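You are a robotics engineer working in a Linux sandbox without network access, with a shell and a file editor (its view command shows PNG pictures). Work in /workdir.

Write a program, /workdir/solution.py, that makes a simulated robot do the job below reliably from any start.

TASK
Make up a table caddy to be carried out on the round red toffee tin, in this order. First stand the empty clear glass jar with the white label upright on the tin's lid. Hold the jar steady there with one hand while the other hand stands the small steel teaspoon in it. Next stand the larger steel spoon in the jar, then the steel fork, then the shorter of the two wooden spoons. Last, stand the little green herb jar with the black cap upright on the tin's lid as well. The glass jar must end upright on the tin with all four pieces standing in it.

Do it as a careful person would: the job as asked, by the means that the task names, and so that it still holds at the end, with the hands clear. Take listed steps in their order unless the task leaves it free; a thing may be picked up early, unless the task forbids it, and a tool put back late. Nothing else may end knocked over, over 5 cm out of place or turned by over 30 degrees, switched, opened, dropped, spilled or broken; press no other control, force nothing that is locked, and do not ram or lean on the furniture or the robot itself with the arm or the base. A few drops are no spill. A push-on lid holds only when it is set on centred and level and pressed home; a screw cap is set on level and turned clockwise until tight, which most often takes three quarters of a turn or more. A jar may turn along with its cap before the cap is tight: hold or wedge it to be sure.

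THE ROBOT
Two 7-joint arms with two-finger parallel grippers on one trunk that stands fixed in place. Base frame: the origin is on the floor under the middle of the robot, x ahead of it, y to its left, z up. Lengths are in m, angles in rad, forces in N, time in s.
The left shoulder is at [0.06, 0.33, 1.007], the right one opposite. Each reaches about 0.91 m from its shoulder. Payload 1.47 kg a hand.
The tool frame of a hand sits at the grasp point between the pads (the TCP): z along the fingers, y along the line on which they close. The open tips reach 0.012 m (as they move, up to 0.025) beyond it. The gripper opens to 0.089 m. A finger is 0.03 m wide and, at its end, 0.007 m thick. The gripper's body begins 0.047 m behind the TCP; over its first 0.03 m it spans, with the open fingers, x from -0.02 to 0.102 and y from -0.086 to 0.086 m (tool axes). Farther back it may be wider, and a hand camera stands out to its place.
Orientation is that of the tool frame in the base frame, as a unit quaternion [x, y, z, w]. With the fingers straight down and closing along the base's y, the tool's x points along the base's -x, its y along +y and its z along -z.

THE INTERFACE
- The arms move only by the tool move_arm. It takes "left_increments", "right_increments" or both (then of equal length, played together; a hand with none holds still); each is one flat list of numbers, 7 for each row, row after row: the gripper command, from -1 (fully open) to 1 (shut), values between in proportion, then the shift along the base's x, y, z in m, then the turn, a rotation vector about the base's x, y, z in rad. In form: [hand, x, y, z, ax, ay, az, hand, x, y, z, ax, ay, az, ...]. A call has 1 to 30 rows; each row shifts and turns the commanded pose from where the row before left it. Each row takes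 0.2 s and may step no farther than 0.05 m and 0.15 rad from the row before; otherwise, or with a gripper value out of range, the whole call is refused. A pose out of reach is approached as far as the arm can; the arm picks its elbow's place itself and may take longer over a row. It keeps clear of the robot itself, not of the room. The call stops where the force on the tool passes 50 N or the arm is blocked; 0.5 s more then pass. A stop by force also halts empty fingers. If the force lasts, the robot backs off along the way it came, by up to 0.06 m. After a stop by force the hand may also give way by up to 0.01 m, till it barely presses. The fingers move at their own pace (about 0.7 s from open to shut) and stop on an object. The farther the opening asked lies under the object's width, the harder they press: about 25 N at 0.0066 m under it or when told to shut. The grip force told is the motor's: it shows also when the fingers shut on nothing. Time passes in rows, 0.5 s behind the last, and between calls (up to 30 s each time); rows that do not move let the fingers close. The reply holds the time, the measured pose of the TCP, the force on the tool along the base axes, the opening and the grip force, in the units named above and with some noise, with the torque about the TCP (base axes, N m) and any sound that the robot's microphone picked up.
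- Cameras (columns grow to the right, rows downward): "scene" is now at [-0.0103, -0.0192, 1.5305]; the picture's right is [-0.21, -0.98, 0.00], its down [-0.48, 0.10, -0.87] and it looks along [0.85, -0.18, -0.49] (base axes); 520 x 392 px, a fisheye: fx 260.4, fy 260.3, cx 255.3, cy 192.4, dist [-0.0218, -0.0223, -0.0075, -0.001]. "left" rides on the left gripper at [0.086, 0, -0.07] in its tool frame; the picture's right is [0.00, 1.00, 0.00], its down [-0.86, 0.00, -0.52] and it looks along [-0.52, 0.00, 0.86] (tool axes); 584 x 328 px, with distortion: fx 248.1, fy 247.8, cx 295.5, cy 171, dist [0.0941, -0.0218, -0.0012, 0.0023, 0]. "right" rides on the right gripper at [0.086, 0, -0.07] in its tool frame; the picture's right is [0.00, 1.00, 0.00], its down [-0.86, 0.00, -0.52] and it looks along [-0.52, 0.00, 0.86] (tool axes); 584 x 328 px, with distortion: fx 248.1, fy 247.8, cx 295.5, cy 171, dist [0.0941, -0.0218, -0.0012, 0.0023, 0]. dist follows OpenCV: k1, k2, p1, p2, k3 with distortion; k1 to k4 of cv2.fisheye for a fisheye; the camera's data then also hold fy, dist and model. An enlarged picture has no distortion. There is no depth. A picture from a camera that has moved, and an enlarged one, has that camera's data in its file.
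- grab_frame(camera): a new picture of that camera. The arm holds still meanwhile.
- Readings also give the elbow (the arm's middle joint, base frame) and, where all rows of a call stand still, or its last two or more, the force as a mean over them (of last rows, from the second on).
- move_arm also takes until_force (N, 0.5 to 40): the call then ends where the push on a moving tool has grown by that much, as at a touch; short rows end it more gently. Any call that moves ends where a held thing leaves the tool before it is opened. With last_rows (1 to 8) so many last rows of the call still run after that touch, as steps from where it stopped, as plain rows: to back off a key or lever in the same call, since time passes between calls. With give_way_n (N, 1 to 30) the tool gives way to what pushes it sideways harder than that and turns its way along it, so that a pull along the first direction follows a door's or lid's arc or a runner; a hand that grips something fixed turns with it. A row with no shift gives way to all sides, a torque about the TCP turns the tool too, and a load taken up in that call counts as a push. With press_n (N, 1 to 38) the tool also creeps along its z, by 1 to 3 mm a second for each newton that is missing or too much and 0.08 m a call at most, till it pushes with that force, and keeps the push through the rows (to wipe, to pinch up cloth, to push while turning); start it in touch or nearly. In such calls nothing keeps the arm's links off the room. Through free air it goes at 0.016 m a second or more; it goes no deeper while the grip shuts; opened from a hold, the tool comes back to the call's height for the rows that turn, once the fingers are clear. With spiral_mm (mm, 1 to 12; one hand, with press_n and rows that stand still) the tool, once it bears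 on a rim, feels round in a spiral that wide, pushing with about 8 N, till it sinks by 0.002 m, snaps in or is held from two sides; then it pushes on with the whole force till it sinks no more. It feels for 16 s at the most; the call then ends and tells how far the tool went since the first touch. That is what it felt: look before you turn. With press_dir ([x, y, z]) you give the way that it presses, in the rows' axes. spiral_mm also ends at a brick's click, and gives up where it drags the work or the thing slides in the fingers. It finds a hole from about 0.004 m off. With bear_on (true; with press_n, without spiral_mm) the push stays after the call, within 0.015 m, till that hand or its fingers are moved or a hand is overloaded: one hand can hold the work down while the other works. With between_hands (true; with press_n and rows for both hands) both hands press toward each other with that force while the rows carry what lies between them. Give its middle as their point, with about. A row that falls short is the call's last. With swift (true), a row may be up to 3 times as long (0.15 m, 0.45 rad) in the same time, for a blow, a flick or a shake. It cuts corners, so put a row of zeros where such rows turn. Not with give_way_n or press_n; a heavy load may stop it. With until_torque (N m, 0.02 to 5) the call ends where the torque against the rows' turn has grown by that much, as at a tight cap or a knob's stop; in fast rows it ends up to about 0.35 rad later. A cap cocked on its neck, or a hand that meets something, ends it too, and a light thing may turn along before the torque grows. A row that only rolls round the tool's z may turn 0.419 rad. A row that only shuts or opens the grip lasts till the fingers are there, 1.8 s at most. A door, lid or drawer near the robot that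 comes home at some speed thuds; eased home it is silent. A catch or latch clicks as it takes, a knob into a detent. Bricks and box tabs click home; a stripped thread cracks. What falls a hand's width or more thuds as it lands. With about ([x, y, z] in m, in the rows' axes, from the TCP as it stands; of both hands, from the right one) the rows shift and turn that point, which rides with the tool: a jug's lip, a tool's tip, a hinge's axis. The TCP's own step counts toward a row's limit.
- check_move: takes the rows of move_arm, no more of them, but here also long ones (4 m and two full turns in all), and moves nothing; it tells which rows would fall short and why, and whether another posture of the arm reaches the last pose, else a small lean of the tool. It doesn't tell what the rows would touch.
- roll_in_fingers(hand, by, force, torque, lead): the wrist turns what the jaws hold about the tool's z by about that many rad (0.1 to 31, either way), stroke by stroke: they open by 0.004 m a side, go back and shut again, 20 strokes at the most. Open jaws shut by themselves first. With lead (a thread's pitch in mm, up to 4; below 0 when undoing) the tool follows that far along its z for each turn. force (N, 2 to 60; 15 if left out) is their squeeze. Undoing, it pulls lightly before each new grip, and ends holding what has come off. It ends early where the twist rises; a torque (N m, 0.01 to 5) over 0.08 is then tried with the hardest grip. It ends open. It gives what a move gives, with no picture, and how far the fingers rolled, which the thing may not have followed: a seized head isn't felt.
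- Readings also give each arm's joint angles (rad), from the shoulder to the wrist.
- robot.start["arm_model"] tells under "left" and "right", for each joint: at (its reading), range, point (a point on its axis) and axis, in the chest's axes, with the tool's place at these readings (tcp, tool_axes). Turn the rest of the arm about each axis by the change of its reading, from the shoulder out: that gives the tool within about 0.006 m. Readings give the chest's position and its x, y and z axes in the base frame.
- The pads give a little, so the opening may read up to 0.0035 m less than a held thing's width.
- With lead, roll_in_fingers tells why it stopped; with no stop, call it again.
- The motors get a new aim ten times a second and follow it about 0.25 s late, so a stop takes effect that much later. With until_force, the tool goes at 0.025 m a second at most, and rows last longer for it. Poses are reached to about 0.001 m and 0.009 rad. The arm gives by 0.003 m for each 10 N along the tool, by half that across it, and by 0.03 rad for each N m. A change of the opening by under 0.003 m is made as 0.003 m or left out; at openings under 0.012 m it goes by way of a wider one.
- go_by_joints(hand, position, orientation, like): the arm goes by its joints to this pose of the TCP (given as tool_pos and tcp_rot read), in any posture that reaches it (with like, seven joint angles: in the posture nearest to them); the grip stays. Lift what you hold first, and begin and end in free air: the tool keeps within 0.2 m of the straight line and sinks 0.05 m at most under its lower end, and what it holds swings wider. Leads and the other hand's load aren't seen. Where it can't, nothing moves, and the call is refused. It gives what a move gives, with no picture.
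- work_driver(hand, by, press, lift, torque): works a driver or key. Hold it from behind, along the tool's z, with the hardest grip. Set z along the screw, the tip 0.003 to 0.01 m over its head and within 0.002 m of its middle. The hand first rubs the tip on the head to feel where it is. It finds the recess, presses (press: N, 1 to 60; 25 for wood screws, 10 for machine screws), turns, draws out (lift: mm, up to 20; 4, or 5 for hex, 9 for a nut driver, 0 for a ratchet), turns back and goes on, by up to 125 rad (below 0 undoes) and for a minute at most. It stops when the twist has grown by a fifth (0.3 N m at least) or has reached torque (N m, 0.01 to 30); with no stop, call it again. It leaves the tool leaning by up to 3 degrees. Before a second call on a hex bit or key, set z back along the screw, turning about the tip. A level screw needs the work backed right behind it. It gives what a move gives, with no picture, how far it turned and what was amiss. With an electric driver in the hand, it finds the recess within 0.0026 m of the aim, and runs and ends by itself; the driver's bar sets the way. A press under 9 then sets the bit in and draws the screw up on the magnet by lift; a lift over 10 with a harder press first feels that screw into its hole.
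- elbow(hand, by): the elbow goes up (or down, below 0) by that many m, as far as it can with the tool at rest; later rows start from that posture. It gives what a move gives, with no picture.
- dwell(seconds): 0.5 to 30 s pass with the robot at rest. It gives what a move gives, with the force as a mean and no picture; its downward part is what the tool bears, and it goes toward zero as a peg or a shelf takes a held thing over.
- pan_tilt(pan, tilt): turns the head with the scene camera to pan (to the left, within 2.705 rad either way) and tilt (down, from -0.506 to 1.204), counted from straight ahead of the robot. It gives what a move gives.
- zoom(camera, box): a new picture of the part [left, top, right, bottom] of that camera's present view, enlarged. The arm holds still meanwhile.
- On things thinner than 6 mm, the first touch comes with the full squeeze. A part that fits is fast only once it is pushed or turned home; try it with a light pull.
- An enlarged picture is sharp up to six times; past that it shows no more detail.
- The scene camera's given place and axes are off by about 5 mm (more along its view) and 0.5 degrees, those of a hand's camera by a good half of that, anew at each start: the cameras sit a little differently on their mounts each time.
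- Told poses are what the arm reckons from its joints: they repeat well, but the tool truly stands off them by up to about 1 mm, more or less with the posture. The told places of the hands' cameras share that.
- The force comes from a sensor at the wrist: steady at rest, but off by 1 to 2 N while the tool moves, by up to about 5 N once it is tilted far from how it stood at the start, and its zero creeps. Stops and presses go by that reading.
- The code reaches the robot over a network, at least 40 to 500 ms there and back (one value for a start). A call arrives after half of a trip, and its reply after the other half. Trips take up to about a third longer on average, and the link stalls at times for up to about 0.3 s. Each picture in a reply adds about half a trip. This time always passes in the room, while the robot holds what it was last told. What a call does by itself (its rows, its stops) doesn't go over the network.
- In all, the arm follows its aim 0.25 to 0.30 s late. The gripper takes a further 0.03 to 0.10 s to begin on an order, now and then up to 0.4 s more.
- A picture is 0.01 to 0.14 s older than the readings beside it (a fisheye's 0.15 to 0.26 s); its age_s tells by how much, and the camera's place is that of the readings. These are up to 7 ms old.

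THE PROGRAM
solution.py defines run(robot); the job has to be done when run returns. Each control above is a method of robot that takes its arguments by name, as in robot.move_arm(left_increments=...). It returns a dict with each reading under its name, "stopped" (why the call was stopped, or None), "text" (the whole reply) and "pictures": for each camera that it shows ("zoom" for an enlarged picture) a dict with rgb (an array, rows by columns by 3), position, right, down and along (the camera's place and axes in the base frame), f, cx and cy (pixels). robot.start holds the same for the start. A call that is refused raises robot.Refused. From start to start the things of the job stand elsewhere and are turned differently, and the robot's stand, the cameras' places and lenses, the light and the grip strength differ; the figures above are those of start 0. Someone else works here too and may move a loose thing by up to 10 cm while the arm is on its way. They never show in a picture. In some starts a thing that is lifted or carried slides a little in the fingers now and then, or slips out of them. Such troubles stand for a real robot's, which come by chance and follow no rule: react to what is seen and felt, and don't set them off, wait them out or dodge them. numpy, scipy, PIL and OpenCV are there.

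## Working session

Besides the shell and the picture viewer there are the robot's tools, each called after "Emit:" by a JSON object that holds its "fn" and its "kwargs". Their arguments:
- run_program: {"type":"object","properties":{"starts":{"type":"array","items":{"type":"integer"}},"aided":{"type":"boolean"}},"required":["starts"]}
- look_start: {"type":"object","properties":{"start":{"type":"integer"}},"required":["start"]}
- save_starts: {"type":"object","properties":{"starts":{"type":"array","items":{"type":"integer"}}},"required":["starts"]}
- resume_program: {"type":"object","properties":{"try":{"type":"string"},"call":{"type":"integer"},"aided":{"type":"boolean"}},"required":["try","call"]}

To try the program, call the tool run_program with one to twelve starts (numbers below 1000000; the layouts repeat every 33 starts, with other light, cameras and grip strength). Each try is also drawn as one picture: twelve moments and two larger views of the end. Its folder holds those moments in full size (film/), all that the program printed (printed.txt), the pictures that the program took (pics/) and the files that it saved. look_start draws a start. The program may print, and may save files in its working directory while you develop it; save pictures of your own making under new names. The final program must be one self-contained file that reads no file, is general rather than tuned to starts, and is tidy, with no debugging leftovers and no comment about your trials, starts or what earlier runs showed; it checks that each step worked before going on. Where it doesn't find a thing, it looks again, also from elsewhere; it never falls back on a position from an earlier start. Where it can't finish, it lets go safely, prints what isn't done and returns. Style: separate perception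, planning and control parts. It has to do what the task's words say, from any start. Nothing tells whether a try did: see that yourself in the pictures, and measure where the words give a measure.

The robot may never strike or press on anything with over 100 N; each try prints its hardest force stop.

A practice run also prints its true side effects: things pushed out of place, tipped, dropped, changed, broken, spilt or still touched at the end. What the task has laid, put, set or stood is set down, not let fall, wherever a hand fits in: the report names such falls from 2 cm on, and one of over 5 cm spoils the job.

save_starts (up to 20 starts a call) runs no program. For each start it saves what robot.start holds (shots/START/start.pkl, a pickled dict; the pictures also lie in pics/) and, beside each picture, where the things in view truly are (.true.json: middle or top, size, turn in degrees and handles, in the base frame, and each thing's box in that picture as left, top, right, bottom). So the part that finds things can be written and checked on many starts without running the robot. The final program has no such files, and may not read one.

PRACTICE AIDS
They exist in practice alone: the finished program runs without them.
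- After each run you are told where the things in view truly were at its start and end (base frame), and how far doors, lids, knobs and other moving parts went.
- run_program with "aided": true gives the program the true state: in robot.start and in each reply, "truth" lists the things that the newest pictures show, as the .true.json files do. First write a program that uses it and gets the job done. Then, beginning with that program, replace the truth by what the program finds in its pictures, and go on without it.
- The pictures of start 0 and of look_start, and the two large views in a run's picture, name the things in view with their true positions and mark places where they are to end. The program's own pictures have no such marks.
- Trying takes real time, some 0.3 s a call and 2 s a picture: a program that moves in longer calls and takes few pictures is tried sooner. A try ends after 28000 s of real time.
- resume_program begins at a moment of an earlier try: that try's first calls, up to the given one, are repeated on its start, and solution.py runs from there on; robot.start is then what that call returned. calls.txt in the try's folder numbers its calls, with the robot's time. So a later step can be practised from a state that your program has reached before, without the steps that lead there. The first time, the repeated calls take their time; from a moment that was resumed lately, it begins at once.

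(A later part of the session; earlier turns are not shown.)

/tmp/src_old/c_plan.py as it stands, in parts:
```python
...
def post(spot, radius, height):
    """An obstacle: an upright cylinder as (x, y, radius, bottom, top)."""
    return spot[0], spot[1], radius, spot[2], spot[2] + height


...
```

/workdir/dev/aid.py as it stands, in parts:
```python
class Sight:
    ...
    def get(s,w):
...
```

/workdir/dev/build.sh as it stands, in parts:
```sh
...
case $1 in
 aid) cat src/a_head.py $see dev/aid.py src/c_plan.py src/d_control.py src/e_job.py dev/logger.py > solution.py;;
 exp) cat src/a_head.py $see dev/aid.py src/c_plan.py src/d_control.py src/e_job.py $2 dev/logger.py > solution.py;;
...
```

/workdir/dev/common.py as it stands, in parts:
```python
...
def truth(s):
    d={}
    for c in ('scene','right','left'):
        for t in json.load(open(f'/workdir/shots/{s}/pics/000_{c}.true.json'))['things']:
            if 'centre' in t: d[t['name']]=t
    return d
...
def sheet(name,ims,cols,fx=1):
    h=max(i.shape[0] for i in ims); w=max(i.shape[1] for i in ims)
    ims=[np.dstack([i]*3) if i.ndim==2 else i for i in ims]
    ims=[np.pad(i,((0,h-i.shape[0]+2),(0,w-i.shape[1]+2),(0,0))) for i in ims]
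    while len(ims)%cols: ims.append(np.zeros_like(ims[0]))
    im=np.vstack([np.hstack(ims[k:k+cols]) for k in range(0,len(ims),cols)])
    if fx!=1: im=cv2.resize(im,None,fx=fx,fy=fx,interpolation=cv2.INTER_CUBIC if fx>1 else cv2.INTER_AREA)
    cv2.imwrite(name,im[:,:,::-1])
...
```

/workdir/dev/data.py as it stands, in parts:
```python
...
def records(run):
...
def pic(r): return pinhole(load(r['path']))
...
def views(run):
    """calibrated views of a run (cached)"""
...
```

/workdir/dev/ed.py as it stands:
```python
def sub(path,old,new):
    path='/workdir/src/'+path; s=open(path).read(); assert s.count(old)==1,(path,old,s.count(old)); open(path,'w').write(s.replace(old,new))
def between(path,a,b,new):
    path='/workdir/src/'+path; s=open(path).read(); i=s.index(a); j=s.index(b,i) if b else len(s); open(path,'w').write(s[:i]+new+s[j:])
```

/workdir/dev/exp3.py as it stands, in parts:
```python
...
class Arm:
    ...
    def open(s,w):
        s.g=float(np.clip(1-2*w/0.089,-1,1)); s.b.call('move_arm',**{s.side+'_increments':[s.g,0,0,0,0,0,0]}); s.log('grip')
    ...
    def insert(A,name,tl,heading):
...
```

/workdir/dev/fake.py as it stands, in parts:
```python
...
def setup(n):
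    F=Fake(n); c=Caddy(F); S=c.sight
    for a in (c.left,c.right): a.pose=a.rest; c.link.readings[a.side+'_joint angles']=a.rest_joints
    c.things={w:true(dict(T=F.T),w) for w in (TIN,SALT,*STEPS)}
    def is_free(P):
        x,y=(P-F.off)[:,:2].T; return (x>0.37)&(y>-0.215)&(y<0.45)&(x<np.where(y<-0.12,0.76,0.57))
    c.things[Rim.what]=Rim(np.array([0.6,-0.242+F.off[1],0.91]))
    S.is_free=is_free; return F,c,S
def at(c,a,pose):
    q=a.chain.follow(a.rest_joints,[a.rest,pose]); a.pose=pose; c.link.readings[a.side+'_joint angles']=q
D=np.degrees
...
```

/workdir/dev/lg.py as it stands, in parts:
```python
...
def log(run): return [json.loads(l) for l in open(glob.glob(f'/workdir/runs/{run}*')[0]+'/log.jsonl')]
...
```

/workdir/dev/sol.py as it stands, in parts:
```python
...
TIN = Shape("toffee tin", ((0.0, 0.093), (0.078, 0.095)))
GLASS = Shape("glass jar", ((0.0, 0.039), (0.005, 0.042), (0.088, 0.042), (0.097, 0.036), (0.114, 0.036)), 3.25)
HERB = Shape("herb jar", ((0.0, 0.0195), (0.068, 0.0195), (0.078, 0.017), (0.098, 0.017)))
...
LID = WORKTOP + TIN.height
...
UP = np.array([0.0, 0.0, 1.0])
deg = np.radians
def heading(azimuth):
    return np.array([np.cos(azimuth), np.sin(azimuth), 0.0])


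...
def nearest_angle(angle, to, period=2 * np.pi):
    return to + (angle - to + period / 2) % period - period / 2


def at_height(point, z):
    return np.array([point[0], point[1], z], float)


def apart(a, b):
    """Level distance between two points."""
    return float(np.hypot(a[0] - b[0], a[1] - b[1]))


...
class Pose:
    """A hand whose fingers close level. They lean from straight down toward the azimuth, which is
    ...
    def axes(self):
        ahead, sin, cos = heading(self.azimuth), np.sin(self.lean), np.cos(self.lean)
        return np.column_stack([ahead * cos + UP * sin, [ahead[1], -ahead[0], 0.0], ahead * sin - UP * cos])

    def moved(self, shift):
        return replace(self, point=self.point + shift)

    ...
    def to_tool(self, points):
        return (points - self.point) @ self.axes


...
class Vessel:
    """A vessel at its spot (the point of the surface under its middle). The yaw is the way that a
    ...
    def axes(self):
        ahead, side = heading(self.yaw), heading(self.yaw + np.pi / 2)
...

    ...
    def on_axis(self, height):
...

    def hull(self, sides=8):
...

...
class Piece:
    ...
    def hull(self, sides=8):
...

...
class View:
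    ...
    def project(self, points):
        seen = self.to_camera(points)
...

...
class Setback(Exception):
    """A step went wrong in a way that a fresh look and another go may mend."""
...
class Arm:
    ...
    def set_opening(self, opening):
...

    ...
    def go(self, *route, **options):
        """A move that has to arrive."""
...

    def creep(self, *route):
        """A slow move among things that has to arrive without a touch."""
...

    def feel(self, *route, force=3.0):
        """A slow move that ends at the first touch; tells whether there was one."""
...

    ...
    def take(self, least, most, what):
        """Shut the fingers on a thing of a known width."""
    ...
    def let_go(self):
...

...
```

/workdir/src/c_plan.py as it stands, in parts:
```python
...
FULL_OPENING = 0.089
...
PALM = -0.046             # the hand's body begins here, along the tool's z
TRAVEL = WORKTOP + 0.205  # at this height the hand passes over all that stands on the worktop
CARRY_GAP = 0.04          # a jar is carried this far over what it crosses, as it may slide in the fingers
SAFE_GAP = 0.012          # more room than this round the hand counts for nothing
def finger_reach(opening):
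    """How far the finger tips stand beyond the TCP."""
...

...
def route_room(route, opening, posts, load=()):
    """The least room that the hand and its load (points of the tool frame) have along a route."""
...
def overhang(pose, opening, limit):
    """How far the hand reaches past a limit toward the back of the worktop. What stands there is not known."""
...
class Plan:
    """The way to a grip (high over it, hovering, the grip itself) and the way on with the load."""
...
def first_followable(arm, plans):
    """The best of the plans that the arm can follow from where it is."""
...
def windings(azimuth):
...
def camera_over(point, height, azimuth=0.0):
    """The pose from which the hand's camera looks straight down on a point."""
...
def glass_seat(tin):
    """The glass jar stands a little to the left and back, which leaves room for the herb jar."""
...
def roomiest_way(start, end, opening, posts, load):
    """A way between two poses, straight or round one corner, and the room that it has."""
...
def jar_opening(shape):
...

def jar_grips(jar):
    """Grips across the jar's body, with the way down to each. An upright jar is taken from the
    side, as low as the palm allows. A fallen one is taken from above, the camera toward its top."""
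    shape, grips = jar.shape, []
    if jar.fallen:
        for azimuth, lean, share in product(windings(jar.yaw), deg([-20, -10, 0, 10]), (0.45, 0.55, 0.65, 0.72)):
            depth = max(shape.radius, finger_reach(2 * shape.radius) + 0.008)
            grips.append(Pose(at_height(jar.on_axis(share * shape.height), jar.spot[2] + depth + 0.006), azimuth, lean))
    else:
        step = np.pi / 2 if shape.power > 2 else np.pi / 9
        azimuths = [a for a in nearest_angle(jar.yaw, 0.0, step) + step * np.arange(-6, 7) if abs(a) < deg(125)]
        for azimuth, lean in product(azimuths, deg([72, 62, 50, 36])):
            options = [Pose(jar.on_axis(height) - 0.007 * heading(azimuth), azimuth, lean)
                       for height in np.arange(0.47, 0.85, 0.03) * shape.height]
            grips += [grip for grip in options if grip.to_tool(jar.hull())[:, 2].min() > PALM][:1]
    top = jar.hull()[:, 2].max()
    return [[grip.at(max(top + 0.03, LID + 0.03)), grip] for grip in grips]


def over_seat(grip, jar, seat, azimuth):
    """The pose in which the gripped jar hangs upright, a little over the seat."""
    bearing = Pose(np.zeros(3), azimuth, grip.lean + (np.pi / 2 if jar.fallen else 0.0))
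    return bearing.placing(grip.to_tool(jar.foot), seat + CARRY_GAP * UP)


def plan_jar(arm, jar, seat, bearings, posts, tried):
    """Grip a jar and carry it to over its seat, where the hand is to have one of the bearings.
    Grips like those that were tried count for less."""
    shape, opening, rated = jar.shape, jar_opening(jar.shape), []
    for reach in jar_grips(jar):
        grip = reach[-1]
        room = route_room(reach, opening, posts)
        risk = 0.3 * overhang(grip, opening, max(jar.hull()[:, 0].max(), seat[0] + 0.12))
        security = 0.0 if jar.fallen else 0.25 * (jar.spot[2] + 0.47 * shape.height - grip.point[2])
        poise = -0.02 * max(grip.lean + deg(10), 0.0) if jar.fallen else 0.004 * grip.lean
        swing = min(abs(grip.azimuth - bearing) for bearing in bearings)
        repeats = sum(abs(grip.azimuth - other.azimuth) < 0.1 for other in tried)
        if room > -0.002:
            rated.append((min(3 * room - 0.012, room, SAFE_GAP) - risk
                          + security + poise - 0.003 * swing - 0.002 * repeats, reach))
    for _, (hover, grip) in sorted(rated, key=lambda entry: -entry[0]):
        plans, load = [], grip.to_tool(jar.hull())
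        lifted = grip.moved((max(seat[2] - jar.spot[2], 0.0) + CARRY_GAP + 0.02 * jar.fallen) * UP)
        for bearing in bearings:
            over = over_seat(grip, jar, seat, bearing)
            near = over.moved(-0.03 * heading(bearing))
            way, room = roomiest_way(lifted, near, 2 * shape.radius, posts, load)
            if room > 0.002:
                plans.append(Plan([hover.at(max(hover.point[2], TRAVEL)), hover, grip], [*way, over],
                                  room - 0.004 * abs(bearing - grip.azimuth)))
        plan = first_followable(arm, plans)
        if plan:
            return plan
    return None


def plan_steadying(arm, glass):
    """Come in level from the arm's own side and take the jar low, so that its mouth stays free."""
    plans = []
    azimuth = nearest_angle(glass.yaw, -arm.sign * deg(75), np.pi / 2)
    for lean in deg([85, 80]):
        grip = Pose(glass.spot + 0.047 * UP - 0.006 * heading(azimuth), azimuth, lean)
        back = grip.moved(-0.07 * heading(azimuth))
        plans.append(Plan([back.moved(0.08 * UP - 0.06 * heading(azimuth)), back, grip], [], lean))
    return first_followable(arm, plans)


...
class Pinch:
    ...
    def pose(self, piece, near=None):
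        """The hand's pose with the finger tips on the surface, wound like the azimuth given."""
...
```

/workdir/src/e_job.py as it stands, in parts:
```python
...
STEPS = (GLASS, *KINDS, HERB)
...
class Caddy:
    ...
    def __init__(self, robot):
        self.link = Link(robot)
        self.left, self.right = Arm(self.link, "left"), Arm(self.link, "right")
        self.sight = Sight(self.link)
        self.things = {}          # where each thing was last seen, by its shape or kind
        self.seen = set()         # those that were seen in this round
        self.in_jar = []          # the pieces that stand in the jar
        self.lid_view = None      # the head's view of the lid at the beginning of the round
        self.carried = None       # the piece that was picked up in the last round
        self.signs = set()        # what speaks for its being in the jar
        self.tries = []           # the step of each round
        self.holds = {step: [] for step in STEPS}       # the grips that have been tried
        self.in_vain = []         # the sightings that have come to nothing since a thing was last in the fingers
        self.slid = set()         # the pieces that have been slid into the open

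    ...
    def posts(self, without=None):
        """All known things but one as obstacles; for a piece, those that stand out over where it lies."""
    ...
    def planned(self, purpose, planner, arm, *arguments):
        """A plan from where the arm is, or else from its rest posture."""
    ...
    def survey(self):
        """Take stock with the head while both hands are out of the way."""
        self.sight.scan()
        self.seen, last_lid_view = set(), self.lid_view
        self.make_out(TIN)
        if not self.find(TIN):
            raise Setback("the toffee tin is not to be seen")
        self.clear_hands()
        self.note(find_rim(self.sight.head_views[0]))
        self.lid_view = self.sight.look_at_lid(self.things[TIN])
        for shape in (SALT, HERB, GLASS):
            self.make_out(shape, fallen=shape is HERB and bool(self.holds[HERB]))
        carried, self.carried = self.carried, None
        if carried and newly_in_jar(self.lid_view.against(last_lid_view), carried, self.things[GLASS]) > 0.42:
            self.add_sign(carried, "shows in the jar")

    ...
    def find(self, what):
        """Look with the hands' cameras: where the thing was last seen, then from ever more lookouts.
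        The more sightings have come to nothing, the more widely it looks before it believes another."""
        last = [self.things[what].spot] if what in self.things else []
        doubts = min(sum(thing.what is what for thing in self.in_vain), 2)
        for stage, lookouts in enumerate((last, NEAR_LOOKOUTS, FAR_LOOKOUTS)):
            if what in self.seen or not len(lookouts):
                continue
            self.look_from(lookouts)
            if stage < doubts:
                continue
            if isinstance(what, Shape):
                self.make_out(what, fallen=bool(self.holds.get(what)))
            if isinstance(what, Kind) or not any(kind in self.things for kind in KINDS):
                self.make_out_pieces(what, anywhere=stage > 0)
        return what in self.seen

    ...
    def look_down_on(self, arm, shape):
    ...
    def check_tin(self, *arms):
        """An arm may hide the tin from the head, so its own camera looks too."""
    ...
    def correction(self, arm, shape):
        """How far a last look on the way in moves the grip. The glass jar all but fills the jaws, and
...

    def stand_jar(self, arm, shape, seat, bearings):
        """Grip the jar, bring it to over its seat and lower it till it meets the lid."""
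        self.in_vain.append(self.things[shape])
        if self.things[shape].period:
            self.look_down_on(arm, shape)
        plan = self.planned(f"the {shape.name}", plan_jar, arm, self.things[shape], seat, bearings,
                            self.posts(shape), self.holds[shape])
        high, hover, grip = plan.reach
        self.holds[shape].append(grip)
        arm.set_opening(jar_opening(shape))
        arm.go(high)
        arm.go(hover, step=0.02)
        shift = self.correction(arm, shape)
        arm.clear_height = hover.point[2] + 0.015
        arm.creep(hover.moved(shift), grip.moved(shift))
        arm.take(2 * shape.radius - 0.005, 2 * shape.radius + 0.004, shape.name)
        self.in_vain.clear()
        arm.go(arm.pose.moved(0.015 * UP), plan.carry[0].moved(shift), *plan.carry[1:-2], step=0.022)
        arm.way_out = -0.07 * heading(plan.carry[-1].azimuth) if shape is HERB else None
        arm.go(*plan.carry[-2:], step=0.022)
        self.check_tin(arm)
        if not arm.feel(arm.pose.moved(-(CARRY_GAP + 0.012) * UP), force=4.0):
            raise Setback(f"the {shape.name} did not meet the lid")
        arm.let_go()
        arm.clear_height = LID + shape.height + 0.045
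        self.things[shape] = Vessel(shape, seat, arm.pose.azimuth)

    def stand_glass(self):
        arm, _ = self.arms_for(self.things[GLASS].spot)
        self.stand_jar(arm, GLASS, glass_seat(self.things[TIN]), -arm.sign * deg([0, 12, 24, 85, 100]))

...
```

```bash
cd /workdir/dev; python3 lg.py 020_start115 12 95 "glass jar" | cut -c1-190
```

```text
12 zoom zoom<close_up [glass [0.734, -0.136, 0.967] -98]
13 zoom zoom<close_up [glass [0.734, -0.136, 0.967] -98]
14 zoom zoom<close_up [glass [0.734, -0.136, 0.967] -98]
15 move_a go<go_over t32 R(0.624 -0.150 1.166|  -1 31) g88.8 F[-1, 2, 0]
16 zoom zoom<hand_view [glass [0.734, -0.136, 0.967] -98]
17 move_a go<go_over t34 R(0.482 -0.160 1.165|   0 32) g88.8 F[-1, 2, 0]
18 zoom zoom<hand_view [glass [0.734, -0.136, 0.967] -98]
19 move_a park<go_over t37 R(0.329 -0.420 1.149|   0 17) g88.8 F[0, 1, 0]
20 move_a go<go_over t40 L(0.464 0.220 1.166|   0 31) g88.8 F[1, 1, 0]
21 zoom zoom<hand_view [glass [0.734, -0.136, 0.967] -98]
22 move_a park<go_over t72 L(0.329 0.420 1.149|  -1 18) g88.8 F[0, 0, 0]
23 move_a go<go_over t77 R(0.694 -0.141 1.167|  -0 31) g88.8 F[-1, 2, 0]
24 zoom zoom<hand_view [glass [0.734, -0.136, 0.967] -98]
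25 move_a go<stand_jar t81 R(0.732 -0.142 1.115|  81 72) g88.8 F[-1, -3, 0]
26 move_a go<stand_jar t84 R(0.732 -0.141 1.053|  81 72) g88.8 F[-1, -3, 1]
27 zoom zoom<hand_view [glass [0.734, -0.136, 0.967] -98]
28 move_a go<creep t88 R(0.733 -0.142 0.967|  81 72) g88.8 F[-2, -3, 2]
29 move_a set_openi<take t90 R(0.732 -0.143 0.967|  81 72) g83.5 F[-2, -3, 1]
30 move_a go<stand_jar t92 R(0.733 -0.143 1.081|  81 72) g0.0 F[-1, -3, 1] STOP stopped in row 6 (right hand
31 move_a park<clear_han t93 R(0.732 -0.143 1.115|  81 72) g0.0 F[-1, -3, 1]
32 move_a park<clear_han t98 R(0.330 -0.421 1.150|  -0 17) g0.0 F[0, 1, 0]
33 go_by_ park<clear_han t101 R(0.330 -0.420 1.150|  -0 17) g0.0 F[-1, 1, 0]
34 zoom zoom<close_up [glass [0.732, -0.129, 0.967] -100]
35 zoom zoom<close_up [glass [0.732, -0.129, 0.967] -100]
36 zoom zoom<close_up [glass [0.732, -0.129, 0.967] -100]
37 move_a set_openi<go_over t105 R(0.330 -0.420 1.150|  -0 17) g88.8 F[0, 1, 0]
38 move_a go<go_over t109 R(0.696 -0.136 1.166|   0 31) g88.8 F[-1, 2, 0]
39 zoom zoom<hand_view [glass [0.732, -0.129, 0.967] -100]
40 move_a go<go_over t114 R(0.696 -0.134 1.164|   0 31) g88.8 F[-1, 2, 0]
41 zoom zoom<hand_view [glass [0.732, -0.129, 0.967] -100]
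42 move_a go<stand_jar t119 R(0.729 -0.135 1.115|  80 72) g88.8 F[-2, -3, 1]
43 move_a go<stand_jar t120 R(0.730 -0.136 1.054|  79 72) g88.8 F[-1, -2, 1]
44 zoom zoom<hand_view [glass [0.732, -0.129, 0.967] -100]
45 move_a go<creep t125 R(0.730 -0.134 0.967|  79 72) g88.8 F[-2, -3, 1]
46 move_a set_openi<take t127 R(0.731 -0.135 0.967|  79 72) g83.5 F[-1, -3, 1]
47 move_a go<stand_jar t129 R(0.730 -0.136 1.075|  80 72) g0.0 F[-2, -3, 1] STOP stopped in row 6 (right hand
48 move_a park<clear_han t130 R(0.730 -0.135 1.115|  80 72) g0.0 F[-2, -3, 1]
49 move_a park<clear_han t135 R(0.330 -0.420 1.151|  -0 17) g0.0 F[0, 1, 0]
50 go_by_ park<clear_han t138 R(0.330 -0.420 1.150|  -0 17) g0.0 F[0, 1, 0]
51 zoom zoom<close_up [glass [0.738, -0.116, 0.967] -102]
52 zoom zoom<close_up [glass [0.738, -0.116, 0.967] -102]
53 zoom zoom<close_up [glass [0.738, -0.116, 0.967] -102]
54 move_a set_openi<go_over t141 R(0.329 -0.420 1.150|  -0 17) g88.8 F[0, 1, 0]
55 move_a go<go_over t146 R(0.695 -0.130 1.166|   0 31) g88.8 F[-1, 2, 0]
56 zoom zoom<hand_view [glass [0.738, -0.116, 0.967] -102]
57 move_a go<go_over t150 R(0.700 -0.114 1.165|   0 31) g88.8 F[-1, 2, 0]
58 zoom zoom<hand_view [glass [0.738, -0.116, 0.967] -102]
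59 move_a go<stand_jar t155 R(0.735 -0.122 1.115|  79 72) g88.8 F[-1, -2, 1]
60 move_a go<stand_jar t156 R(0.735 -0.122 1.091|  78 73) g89.2 F[-8, -5, 43]
61 move_a park<clear_han t158 R(0.735 -0.122 1.100|  78 73) g89.2 F[-2, -5, 26]
62 move_a park<clear_han t164 R(0.329 -0.419 1.128|  -3 17) g88.8 F[0, 1, 0]
63 go_by_ park<clear_han t166 R(0.330 -0.420 1.150|  -0 17) g88.8 F[-1, 1, 0]
64 zoom zoom<close_up [glass [0.738, -0.116, 0.967] -103]
65 zoom zoom<close_up [glass [0.738, -0.116, 0.967] -103]
66 zoom zoom<close_up [glass [0.738, -0.116, 0.967] -103]
67 move_a go<go_over t172 R(0.699 -0.116 1.165|  -0 31) g88.8 F[-1, 2, 0]
68 zoom zoom<hand_view [glass [0.738, -0.116, 0.967] -103]
69 move_a go<go_over t174 R(0.623 -0.150 1.166|   0 31) g88.8 F[-1, 2, 0]
70 zoom zoom<hand_view [glass [0.738, -0.116, 0.967] -103]
71 move_a go<go_over t176 R(0.483 -0.161 1.165|   0 31) g88.8 F[-1, 2, 0]
72 zoom zoom<hand_view [glass [0.738, -0.116, 0.967] -103]
73 move_a park<go_over t180 R(0.329 -0.420 1.150|   0 17) g88.8 F[0, 1, 0]
74 move_a go<go_over t183 L(0.463 0.220 1.165|  -0 31) g88.8 F[0, 1, -1]
75 zoom zoom<hand_view [glass [0.738, -0.116, 0.967] -103]
76 move_a go<go_over t190 L(0.625 0.252 1.166|  -0 31) g88.8 F[1, 1, 0]
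77 zoom zoom<hand_view [glass [0.738, -0.116, 0.967] -103]
78 move_a park<clear_han t194 L(0.331 0.420 1.149|   0 17) g88.8 F[0, 0, 0]
79 zoom zoom<close_up [glass [0.738, -0.116, 0.967] -103]
80 zoom zoom<close_up [glass [0.738, -0.116, 0.967] -103]
81 zoom zoom<close_up [glass [0.738, -0.116, 0.967] -103]
82 move_a go<go_over t200 L(0.625 0.253 1.166|   0 31) g88.8 F[0, 1, -1]
83 zoom zoom<hand_view [glass [0.738, -0.116, 0.967] -103]
84 move_a park<go_over t204 L(0.331 0.418 1.150|  -0 17) g88.8 F[0, 1, 0]
85 move_a go<go_over t208 R(0.622 -0.151 1.167|  -0 31) g88.8 F[-1, 2, 0]
86 zoom zoom<hand_view [glass [0.738, -0.116, 0.967] -103]
87 move_a go<go_over t212 R(0.483 -0.159 1.165|   0 31) g88.8 F[-1, 2, 0]
88 zoom zoom<hand_view [glass [0.738, -0.116, 0.967] -103]
89 move_a park<go_over t214 R(0.329 -0.420 1.151|   0 17) g88.8 F[0, 1, 0]
90 move_a go<go_over t218 L(0.462 0.221 1.165|   0 31) g88.8 F[0, 1, -1]
91 zoom zoom<hand_view [glass [0.738, -0.116, 0.967] -103]
92 move_a park<go_over t221 L(0.331 0.420 1.150|   0 17) g88.8 F[0, 1, 0]
93 move_a go<go_over t225 R(0.642 -0.341 1.167|  -0 31) g88.8 F[-1, 2, 0]
94 zoom zoom<hand_view [glass [0.738, -0.116, 0.967] -103]
```

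View /workdir/runs/020_start115/film.png

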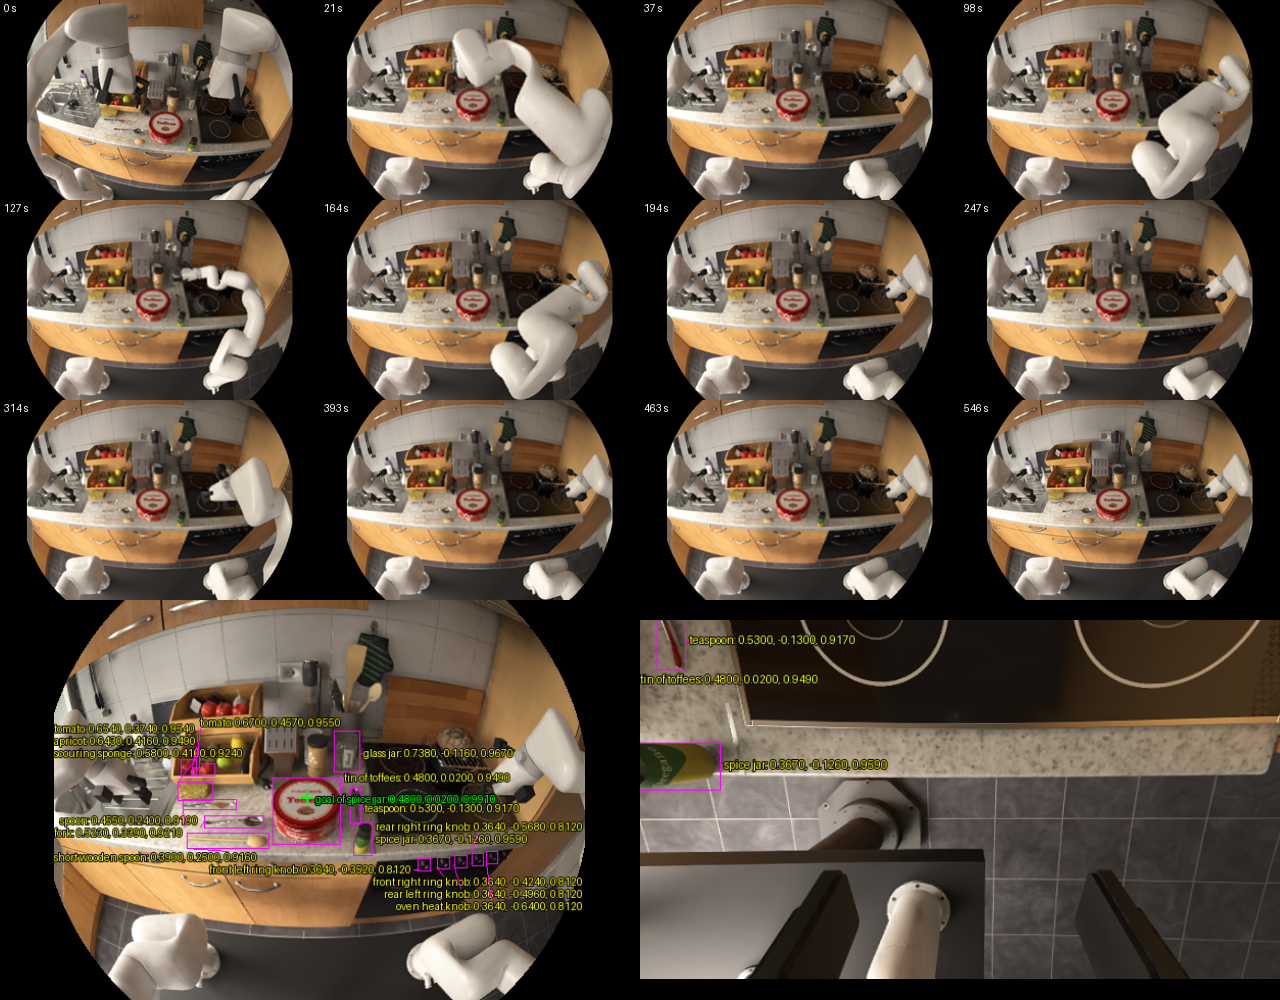

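```bash
cd /workdir/dev; python3 lg.py 019_start115 23 36 "glass jar" | cut -c1-150; python3 - <<'EOF'
from data import *
L=log('020_start115')
for n in (30,47,60,61): print(n,L[n].get('stopped'),L[n]['heard'],L[n]['right_torque'])
R={r['n']:r for r in records('020_start115')}
sheet('/tmp/s.png',[cv2.resize(np.clip(pic(R[n])['rgb']*1.3,0,255).astype(np.uint8),(584,328)) for n in (24,27,56,58,68,70)],2)
T={t['name']:t for e in L for t in e.get('truth',[]) if 'centre' in t and t['centre'][0]>0.7 and -0.3<t['centre'][1]<0.05}
T0={t['name']:t for e in L[:58] for t in e.get('truth',[]) if 'centre' in t}
for k,t in T.items(): print(k,T0.get(k,{}).get('centre'),T0.get(k,{}).get('yaw'),'->',t['centre'],t.get('size'),t.get('yaw'),t.get('foot_top_z'))
EOF
```

```text
23 move_a go<go_over t79 R(0.692 -0.141 1.166|  -0 31) g88.8 F[-1, 2, 0]
24 zoom zoom<hand_view [glass [0.734, -0.136, 0.967] -98]
25 move_a go<stand_jar t84 R(0.733 -0.142 1.114|  81 72) g88.8 F[-1, -3, 1]
26 move_a go<stand_jar t85 R(0.733 -0.142 1.054|  81 72) g88.8 F[-1, -3, 1]
27 zoom zoom<hand_view [glass [0.734, -0.136, 0.967] -98]
28 move_a go<creep t90 R(0.732 -0.142 0.966|  81 72) g88.8 F[-2, -3, 1]
29 move_a set_openi<take t92 R(0.732 -0.142 0.966|  80 72) g83.5 F[-1, -3, 1]
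30 move_a go<stand_jar t95 R(0.638 -0.130 1.085|  81 72) g83.3 F[-1, -3, -1]
31 move_a go<stand_jar t98 R(0.490 0.040 1.086|  85 72) g83.3 F[-1, -3, -1]
32 zoom zoom<close_up [glass [0.491, 0.044, 1.081] -95]
33 zoom zoom<hand_view [glass [0.491, 0.044, 1.081] -95]
34 move_a feel<stand_jar t101 R(0.491 0.039 1.052|  85 72) g83.3 F[-1, -3, -1] STOP stopped in row 3 (right hand
35 move_a set_openi<let_go t103 R(0.491 0.039 1.052|  85 72) g88.8 F[-1, -3, 1]
30 stopped in row 6 (right hand): the held thing left the tool; the commanded pose is now the measured one [] [0.01, -0.05, -0.1]
47 stopped in row 6 (right hand): the held thing left the tool; the commanded pose is now the measured one [] [0.03, -0.06, -0.14]
60 None [] [-0.67, -2.29, -0.49]
61 None [] [-0.42, -1.36, -0.3]
glass jar [0.738, -0.116, 0.967] -102.0 -> [0.738, -0.116, 0.967] [0.084, 0.084, 0.114] -103.0 [0.91, 1.024]
icing sugar tub [0.745, 0.003, 0.974] -120.0 -> [0.745, 0.003, 0.974] [0.066, 0.066, 0.128] -120.0 [0.91, 1.038]
flat grater [0.81, -0.096, 1.061] -114.0 -> [0.829, -0.083, 1.059] [0.08, 0.012, 0.295] 165.0 [0.911, 1.206]
slotted turner [0.837, -0.174, 1.081] -72.0 -> [0.821, -0.11, 1.062] [0.066, 0.012, 0.338] -13.0 [0.9, 1.224]
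wooden spoon [0.876, -0.172, 1.08] -115.0 -> [0.84, -0.166, 1.063] [0.05, 0.013, 0.335] -156.0 [0.904, 1.222]
whisk [0.846, -0.112, 1.033] -124.0 -> [0.846, -0.108, 1.028] [0.045, 0.043, 0.242] -159.0 [0.907, 1.149]
blender button [0.842, 0.013, 1.213] None -> [0.842, 0.013, 1.213] None None None
wooden spatula [0.888, -0.095, 1.119] -137.0 -> [0.88, -0.127, 1.111] [0.066, 0.005, 0.412] -113.0 [0.913, 1.308]
utensil pot [0.85, -0.125, 1.0] -90.0 -> [0.851, -0.126, 1.0] [0.125, 0.122, 0.18] -91.0 [0.91, 1.09]
stick blender [0.872, 0.013, 1.084] -90.0 -> [0.872, 0.013, 1.084] [0.064, 0.064, 0.348] -90.0 [0.91, 1.258]
oven mitt None None -> [0.933, -0.217, 1.26] [0.141, 0.021, 0.238] -99.0 [1.14, 1.381]
```

View /tmp/s.png

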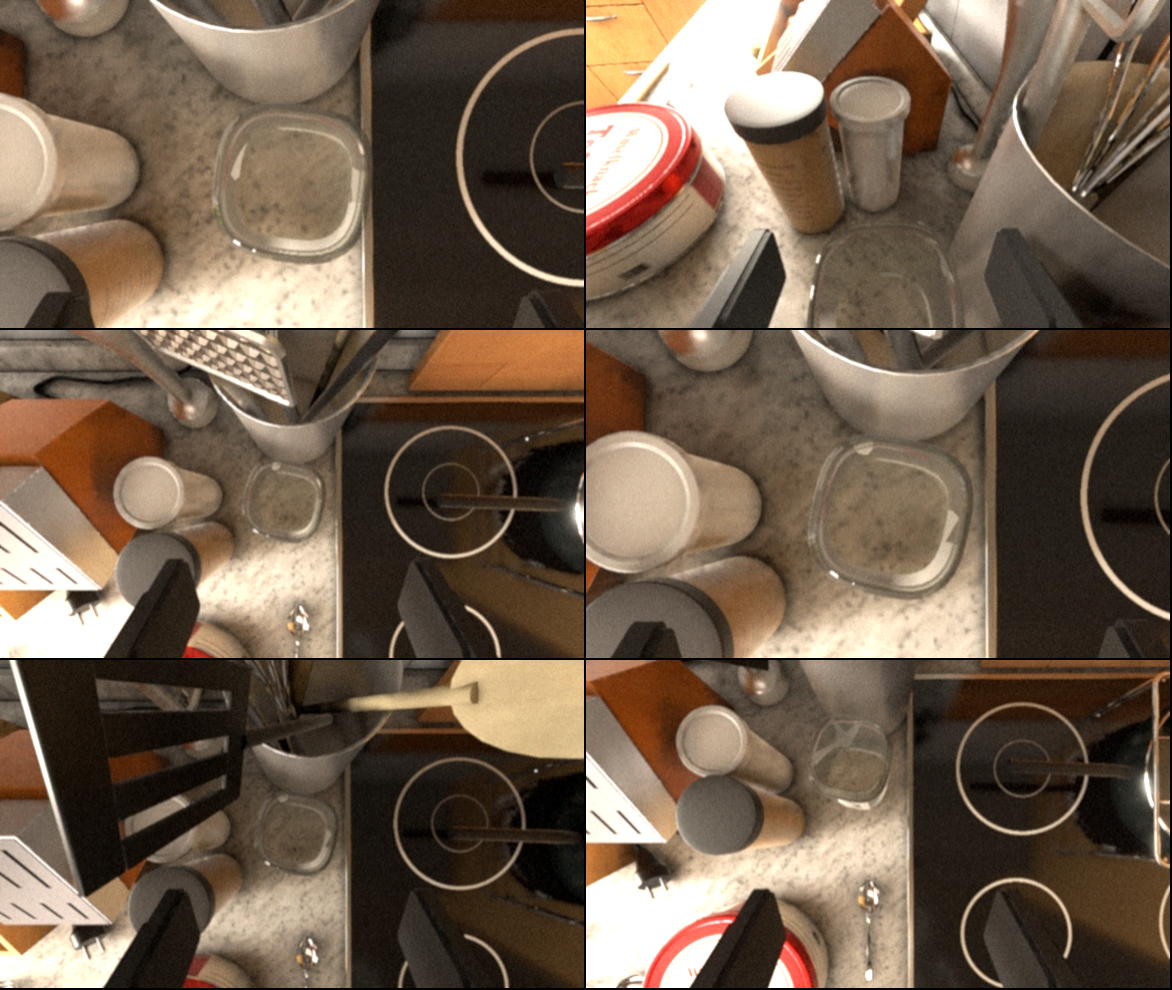

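```bash
cd /workdir/dev; cat /tmp/f0.txt /tmp/f1.txt | sort -n | cut -d'|' -f1 > /tmp/g.txt; python3 - <<'EOF'
from common import *
from lg import *
G=[l.strip() for l in open('/tmp/g.txt')]
for n in range(33):
    T=truth(n); o=np.array(T['short wooden spoon']['centre'])-[0.39,0.2,0.916]; g=T['glass jar']
    print(G[n],(np.array(g['centre'])-o)[:2].round(3),g['yaw']%90,o[:2].round(2))
T={t['name']:t for e in log('020_start115')[:58] for t in e.get('truth',[]) if 'centre' in t and t['centre'][0]>0.5 and t['centre'][1]<-0.2 and t['centre'][2]>0.9}
for k,t in T.items(): print(k,t['centre'],t.get('size'),t.get('yaw'),t.get('foot_top_z'))
EOF
```

```text
0 gl 6>12 l72 h57 r14 pot53 v4 [ 0.696 -0.18 ] 6.0 [ 0.05 -0.05]
1 gl 82>85 l72 h57 r40 pot4 v4 [ 0.734 -0.186] 82.0 [0. 0.]
2 gl 71>85 l72 h57 r31 pot52 v3 [ 0.685 -0.179] 71.0 [0. 0.]
3 gl 82>85 l72 h57 r40 pot4 v4 [ 0.734 -0.186] 82.0 [0. 0.]
4 gl 21>24 l50 h78 r35 pot62 v4 [ 0.695 -0.184] 21.0 [0. 0.]
5 gl 67>85 l72 h57 r38 pot60 v3 [ 0.685 -0.196] 67.0 [0. 0.]
6 gl 21>24 l50 h78 r32 pot76 v3 [ 0.666 -0.177] 21.0 [ 0.   -0.05]
7 gl 34>24 l50 h78 r32 pot74 v3 [ 0.683 -0.176] 34.0 [-0.05  0.  ]
8 gl 40>24 l62 h71 r48 pot64 v3 [ 0.698 -0.194] 40.0 [0.   0.05]
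9 gl 13>12 l62 h71 r22 pot62 v4 [ 0.693 -0.187] 13.0 [-0.05  0.  ]
10 gl 81>85 l72 h57 r29 pot48 v4 [ 0.685 -0.168] 81.0 [0. 0.]
11 gl 29>24 l50 h78 r37 pot68 v3 [ 0.694 -0.184] 29.0 [ 0.   -0.05]
12 gl 83>85 l72 h57 r33 pot31 v4 [ 0.703 -0.175] 83.0 [0.   0.05]
13 gl 88>85 l72 h57 r29 pot22 v4 [ 0.709 -0.165] 88.0 [0.   0.05]
14 gl 69>85 l72 h57 r27 pot50 v4 [ 0.687 -0.172] 69.0 [-0.05  0.  ]
15 gl 10>12 l50 h78 r17 pot42 v4 [ 0.7  -0.17] 10.0 [0. 0.]
16 gl 82>85 l72 h57 r40 pot4 v4 [ 0.734 -0.186] 82.0 [0.   0.05]
17 gl -16>0 l62 h71 r14 pot62 v3 [ 0.667 -0.181] 74.0 [-0.05  0.05]
18 gl 82>85 l72 h57 r37 pot4 v4 [ 0.734 -0.186] 82.0 [-0.05  0.  ]
19 gl 17>12 l72 h57 r16 pot47 v4 [ 0.707 -0.174] 17.0 [0.05 0.  ]
20 gl 73>85 l72 h57 r33 pot34 v4 [ 0.704 -0.181] 73.0 [0. 0.]
21 gl 4>0 l50 h78 r35 pot66 v3 [ 0.677 -0.187] 4.0 [0. 0.]
22 gl 82>85 l72 h57 r40 pot4 v4 [ 0.734 -0.186] 82.0 [0. 0.]
23 gl 6>12 l50 h78 r21 pot53 v4 [ 0.681 -0.173] 6.0 [0. 0.]
24 gl 30>24 l50 h78 r37 pot71 v3 [ 0.69  -0.183] 30.0 [0. 0.]
25 gl 35>24 l62 h71 r42 pot70 v3 [ 0.693 -0.186] 35.0 [-0.05  0.  ]
26 gl 87>85 l72 h57 r28 pot22 v4 [ 0.71  -0.165] 87.0 [0. 0.]
27 gl 82>85 l72 h57 r40 pot4 v4 [ 0.734 -0.186] 82.0 [ 0.   -0.05]
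28 gl 82>85 l72 h57 r40 pot4 v4 [ 0.734 -0.186] 82.0 [-0.05  0.05]
29 gl 87>85 l72 h57 r28 pot36 v4 [ 0.694 -0.164] 87.0 [-0.05  0.05]
30 gl 23>24 l50 h78 r33 pot61 v4 [ 0.696 -0.181] 23.0 [ 0.05 -0.05]
31 gl 82>85 l72 h57 r40 pot4 v4 [ 0.734 -0.186] 82.0 [0. 0.]
32 gl 41>24 l72 h57 r26 pot67 v3 [ 0.695 -0.192] 41.0 [0.05 0.  ]
```

```bash
cd /workdir/dev; cat > /tmp/e3.py <<'EOF'
import sys; sys.path.insert(0,'/workdir/dev')
from ed import *
between('c_plan.py','def jar_grips','def over_seat','''def jar_grips(jar):
    """Grips across the jar's body. An upright jar is taken from the side, as low as the palm
    allows. A fallen one is taken from above, the camera toward its top."""
    shape, grips = jar.shape, []
    if jar.fallen:
        for azimuth, lean, share in product(windings(jar.yaw), deg([-20, -10, 0, 10]), (0.45, 0.55, 0.65, 0.72)):
            depth = max(shape.radius, finger_reach(2 * shape.radius) + 0.008)
            grips.append(Pose(at_height(jar.on_axis(share * shape.height), jar.spot[2] + depth + 0.006), azimuth, lean))
    else:
        step = np.pi / 2 if shape.power > 2 else np.pi / 9
        azimuths = [a for a in nearest_angle(jar.yaw, 0.0, step) + step * np.arange(-6, 7) if abs(a) < deg(125)]
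        for azimuth, lean in product(azimuths, deg([72, 62, 50, 36])):
            options = [Pose(jar.on_axis(height) - 0.007 * heading(azimuth), azimuth, lean)
                       for height in np.arange(0.47, 0.85, 0.03) * shape.height]
            grips += [grip for grip in options if grip.to_tool(jar.hull())[:, 2].min() > PALM][:1]
    return grips


def jar_ways(jar, grip, seat):
    """The way to a grip (high, hovering, the grip) and the pose to which the jar is then lifted. The hand
    comes straight down, unless a finger has to go behind a jar at the back, where tall things may stand
    close: then it comes in along its fingers, and goes up aslant."""
    top = jar.hull()[:, 2].max()
    hover = grip.at(max(top + 0.03, LID + 0.03))
    lifted = grip.moved((max(seat[2] - jar.spot[2], 0.0) + CARRY_GAP + 0.02 * jar.fallen) * UP)
    if not jar.fallen and overhang(grip, jar_opening(jar.shape), known_depth(jar, seat)) > 0.015:
        hover, lifted = grip.moved(-0.07 * grip.axes[:, 2]), lifted.moved([-0.025, 0.0, 0.0])
    return [hover.at(max(top + 0.045, TRAVEL)), hover, grip], lifted


def known_depth(jar, seat):
    """The worktop is taken to be free of unknown things up to the back of the jar or of the tin."""
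    return max(jar.hull()[:, 0].max(), seat[0] + 0.12)


''')
between('c_plan.py','def plan_jar','def plan_steadying','''def plan_jar(arm, jar, seat, bearings, posts, tried):
    """Grip a jar and carry it to over its seat, where the hand is to have one of the bearings.
    Grips like those that were tried count for less."""
    shape, opening, rated = jar.shape, jar_opening(jar.shape), []
    for grip in jar_grips(jar):
        reach, lifted = jar_ways(jar, grip, seat)
        room = min(route_room(reach, opening, posts), route_room([grip, lifted], opening, posts))
        risk = 0.3 * overhang(grip, opening, known_depth(jar, seat))
        security = 0.0 if jar.fallen else 0.25 * (jar.spot[2] + 0.47 * shape.height - grip.point[2])
        poise = -0.02 * max(grip.lean + deg(10), 0.0) if jar.fallen else 0.004 * grip.lean
        swing = min(abs(grip.azimuth - bearing) for bearing in bearings)
        repeats = sum(1 + (grip.lean == other.lean) for other in tried if abs(grip.azimuth - other.azimuth) < 0.15)
        if room > -0.002:
            merit = min(3 * room - 0.012, room, SAFE_GAP) - risk + security + poise - 0.003 * swing - 0.003 * repeats
            rated.append((merit, reach, lifted))
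    for _, reach, lifted in sorted(rated, key=lambda entry: -entry[0]):
        plans, grip = [], reach[-1]
        for bearing in bearings:
            over = over_seat(grip, jar, seat, bearing)
            near = over.moved(-0.03 * heading(bearing))
            way, room = roomiest_way(lifted, near, 2 * shape.radius, posts, grip.to_tool(jar.hull()))
            if room > 0.002:
                plans.append(Plan(reach, [*way, over], room - 0.004 * abs(bearing - grip.azimuth)))
        plan = first_followable(arm, plans)
        if plan:
            return plan
    return None


''')
between('e_job.py','    def stand_jar','    def stand_glass','''    def grip_jar(self, arm, shape, seat, bearings):
        """Take hold of the jar. Gives the way on, to over its seat."""
        self.in_vain.append(self.things[shape])
        if self.things[shape].period:
            self.look_down_on(arm, shape)
            self.in_vain.pop()
        plan = self.planned(f"the {shape.name}", plan_jar, arm, self.things[shape], seat, bearings,
                            self.posts(shape), self.holds[shape])
        high, hover, grip = plan.reach
        self.holds[shape].append(grip)
        arm.set_opening(jar_opening(shape))
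        arm.go(high)
        arm.clear_height = high.point[2]
        arm.creep(hover)
        shift = self.correction(arm, shape)
        arm.way_out = hover.point - grip.point
        arm.creep(hover.moved(shift), grip.moved(shift))
        self.in_vain.append(self.things[shape])
        arm.take(2 * shape.radius - 0.005, 2 * shape.radius + 0.004, shape.name)
        arm.way_out = None
        self.in_vain.clear()
        self.holds[shape].pop()
        self.handled.add(shape)
        return [arm.pose.moved(0.015 * UP), plan.carry[0].moved(shift), *plan.carry[1:]]

    def stand_jar(self, arm, shape, seat, bearings):
        """Bring the jar to over its seat and lower it till it meets the lid."""
        way = self.grip_jar(arm, shape, seat, bearings)
        arm.go(*way[:-2], step=0.022)
        arm.way_out = -0.07 * heading(way[-1].azimuth) if shape is HERB else None
        arm.go(*way[-2:], step=0.022)
        self.check_tin(arm)
        if not arm.feel(arm.pose.moved(-(CARRY_GAP + 0.012) * UP), force=4.0):
            raise Setback(f"the {shape.name} did not meet the lid")
        arm.let_go()
        arm.clear_height = LID + shape.height + 0.045
        self.things[shape] = Vessel(shape, seat, arm.pose.azimuth)

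''')
sub('e_job.py','''        self.holds = {step: [] for step in STEPS}       # the grips that have been tried
''','''        self.holds = {step: [] for step in STEPS}       # the grips that have been tried
        self.handled = set()      # the jars that the fingers have been at, and that may so have fallen
''')
sub('e_job.py','fallen=shape is HERB and bool(self.holds[HERB]))','fallen=shape is HERB and shape in self.handled)')
sub('e_job.py','fallen=bool(self.holds.get(what)))','fallen=what in self.handled)')
sub('e_job.py','''        self.holds[shape].pop()
        self.handled.add(shape)
''','''        self.holds[shape].pop()
''')
sub('e_job.py','''        self.holds[shape].append(grip)
''','''        self.holds[shape].append(grip)
        self.handled.add(shape)
''')
EOF
python3 /tmp/e3.py; ./build.sh log; cat > /tmp/j1.py <<'EOF'
import sys; sys.path.insert(0,'/workdir/dev')
from fake import *
def potposts(o):
    return [post(np.array([0.85,-0.175,0.91+z])+o,0.05+0.0125*(z+0.02)/0.18,0.02) for z in np.arange(0,0.17,0.02)]+[post(np.array([0.745,-0.047,0.91])+o,0.033,0.128)]+[post(np.array([0.81,-0.146,0.91])+o+t*heading(deg(-114)),0.008,0.3) for t in np.linspace(-0.034,0.034,7)]
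def pan(o): return [post(np.array([0.733,y,0.955])+o,0.01,0.018) for y in np.arange(-0.355,-0.55,-0.01)]
def one(n,g=None,tried=0):
    F,c,S=setup(n); T=c.things; R=c.right; o=F.off
    if g: T[GLASS]=Vessel(GLASS,np.array([g[0],g[1],0.91])+o*[1,1,0],deg(g[2]))
    seat=glass_seat(T[TIN]); H=[]; out=[]
    for k in range(tried+1):
        at(c,R,camera_over(T[GLASS].spot,0.36))
        p=plan_jar(R,T[GLASS],seat,deg([0,12,24,85,100]),c.posts(GLASS),H)
        if not p: out.append('NONE'); break
        G=p.reach[-1]; H.append(G)
        out.append('%.0f>%.0f l%.0f%s r%.0f pot%.0f/%.0f pan%.0f'%(D(G.azimuth),D(p.carry[-1].azimuth),D(G.lean),'A' if apart(p.reach[1].point,G.point)>0.01 else '',1e3*route_room(p.reach,FULL_OPENING,c.posts(GLASS)),1e3*route_room([R.pose]+p.reach,FULL_OPENING,potposts(o)),1e3*route_room([G]+p.carry,0.084,potposts(o)),1e3*route_room(p.reach+p.carry,FULL_OPENING,pan(o))))
    print(n,g or '',' | '.join(out))
if __name__=='__main__':
    for n in (0,1,2,4,5,9,10,12,13,14,15,17,19,20,26,28,29,32): one(n)
    one(16,(0.738,-0.166,78),3); one(16,(0.732,-0.179,80),3);  one(16,(0.742,-0.17,50),3); one(16,(0.72,-0.21,85),3)
EOF
python3 /tmp/j1.py
```

```text
0  6>12 l72 r14 pot13/61 pan114
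1  82>85 l72A r40 pot4/5 pan-2
2  71>85 l72A r31 pot13/54 pan31
4  21>24 l50 r35 pot13/70 pan98
5  67>85 l72 r38 pot13/57 pan46
9  13>12 l62 r22 pot35/70 pan104
10  81>85 l72A r29 pot13/50 pan18
12  83>100 l72A r33 pot13/33 pan8
13  88>85 l72A r29 pot13/24 pan6
14  69>85 l72 r27 pot41/51 pan48
15  10>12 l50 r17 pot13/50 pan113
17  -16>0 l62 r14 pot47/71 pan131
19  17>12 l72 r16 pot13/55 pan94
20  73>85 l72A r33 pot13/35 pan17
26  87>85 l72A r28 pot13/25 pan8
28  82>85 l72A r40 pot4/5 pan-2
29  87>85 l72A r28 pot34/38 pan10
32  41>24 l72 r26 pot13/62 pan51
16 (0.738, -0.166, 78) 78>85 l72A r27 pot-2/-1 pan10 | 78>85 l72A r27 pot-2/-1 pan10 | 78>85 l62A r50 pot-4/-3 pan36 | 78>85 l72A r27 pot-2/-1 pan10
16 (0.732, -0.179, 80) 80>85 l72A r34 pot4/6 pan7 | 80>85 l72A r34 pot4/6 pan7 | 80>85 l62A r61 pot4/6 pan30 | 80>85 l72A r34 pot4/6 pan7
16 (0.742, -0.17, 50) 50>24 l72 r26 pot4/4 pan50 | 50>24 l72 r26 pot4/4 pan50 | 50>24 l62 r40 pot2/3 pan62 | 50>24 l72 r26 pot4/4 pan50
16 (0.72, -0.21, 85) -5>0 l72 r24 pot13/53 pan82 | -5>0 l72 r24 pot13/53 pan82 | -5>0 l62 r23 pot13/52 pan84 | 85>85 l72A r40 pot13/30 pan-1
```

```bash
cd /workdir/dev; python3 - <<'EOF'
from data import *
V={r['n']:v for r,v in views('020_start115') if r['n'] in (18,24,27,56,58)}
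ims=[]
for n in (24,27,56,18):
    v=V[n]; im=np.clip(v.rgb*1.3,0,255).astype(np.uint8).copy()
    for r,z,c in ((0.05,0.91,(255,0,0)),(0.056,0.91,(0,255,0)),(0.0625,1.09,(0,255,255))):
        for a in np.arange(0,6.28,0.2):
            p=v.project(np.array([0.85,-0.125,z])+r*heading(a)); cv2.circle(im,tuple(int(x) for x in p),1,c,-1)
    ims.append(cv2.resize(im,(584,328)))
sheet('/tmp/s.png',ims,2)
EOF
```

```text
(no output)
```

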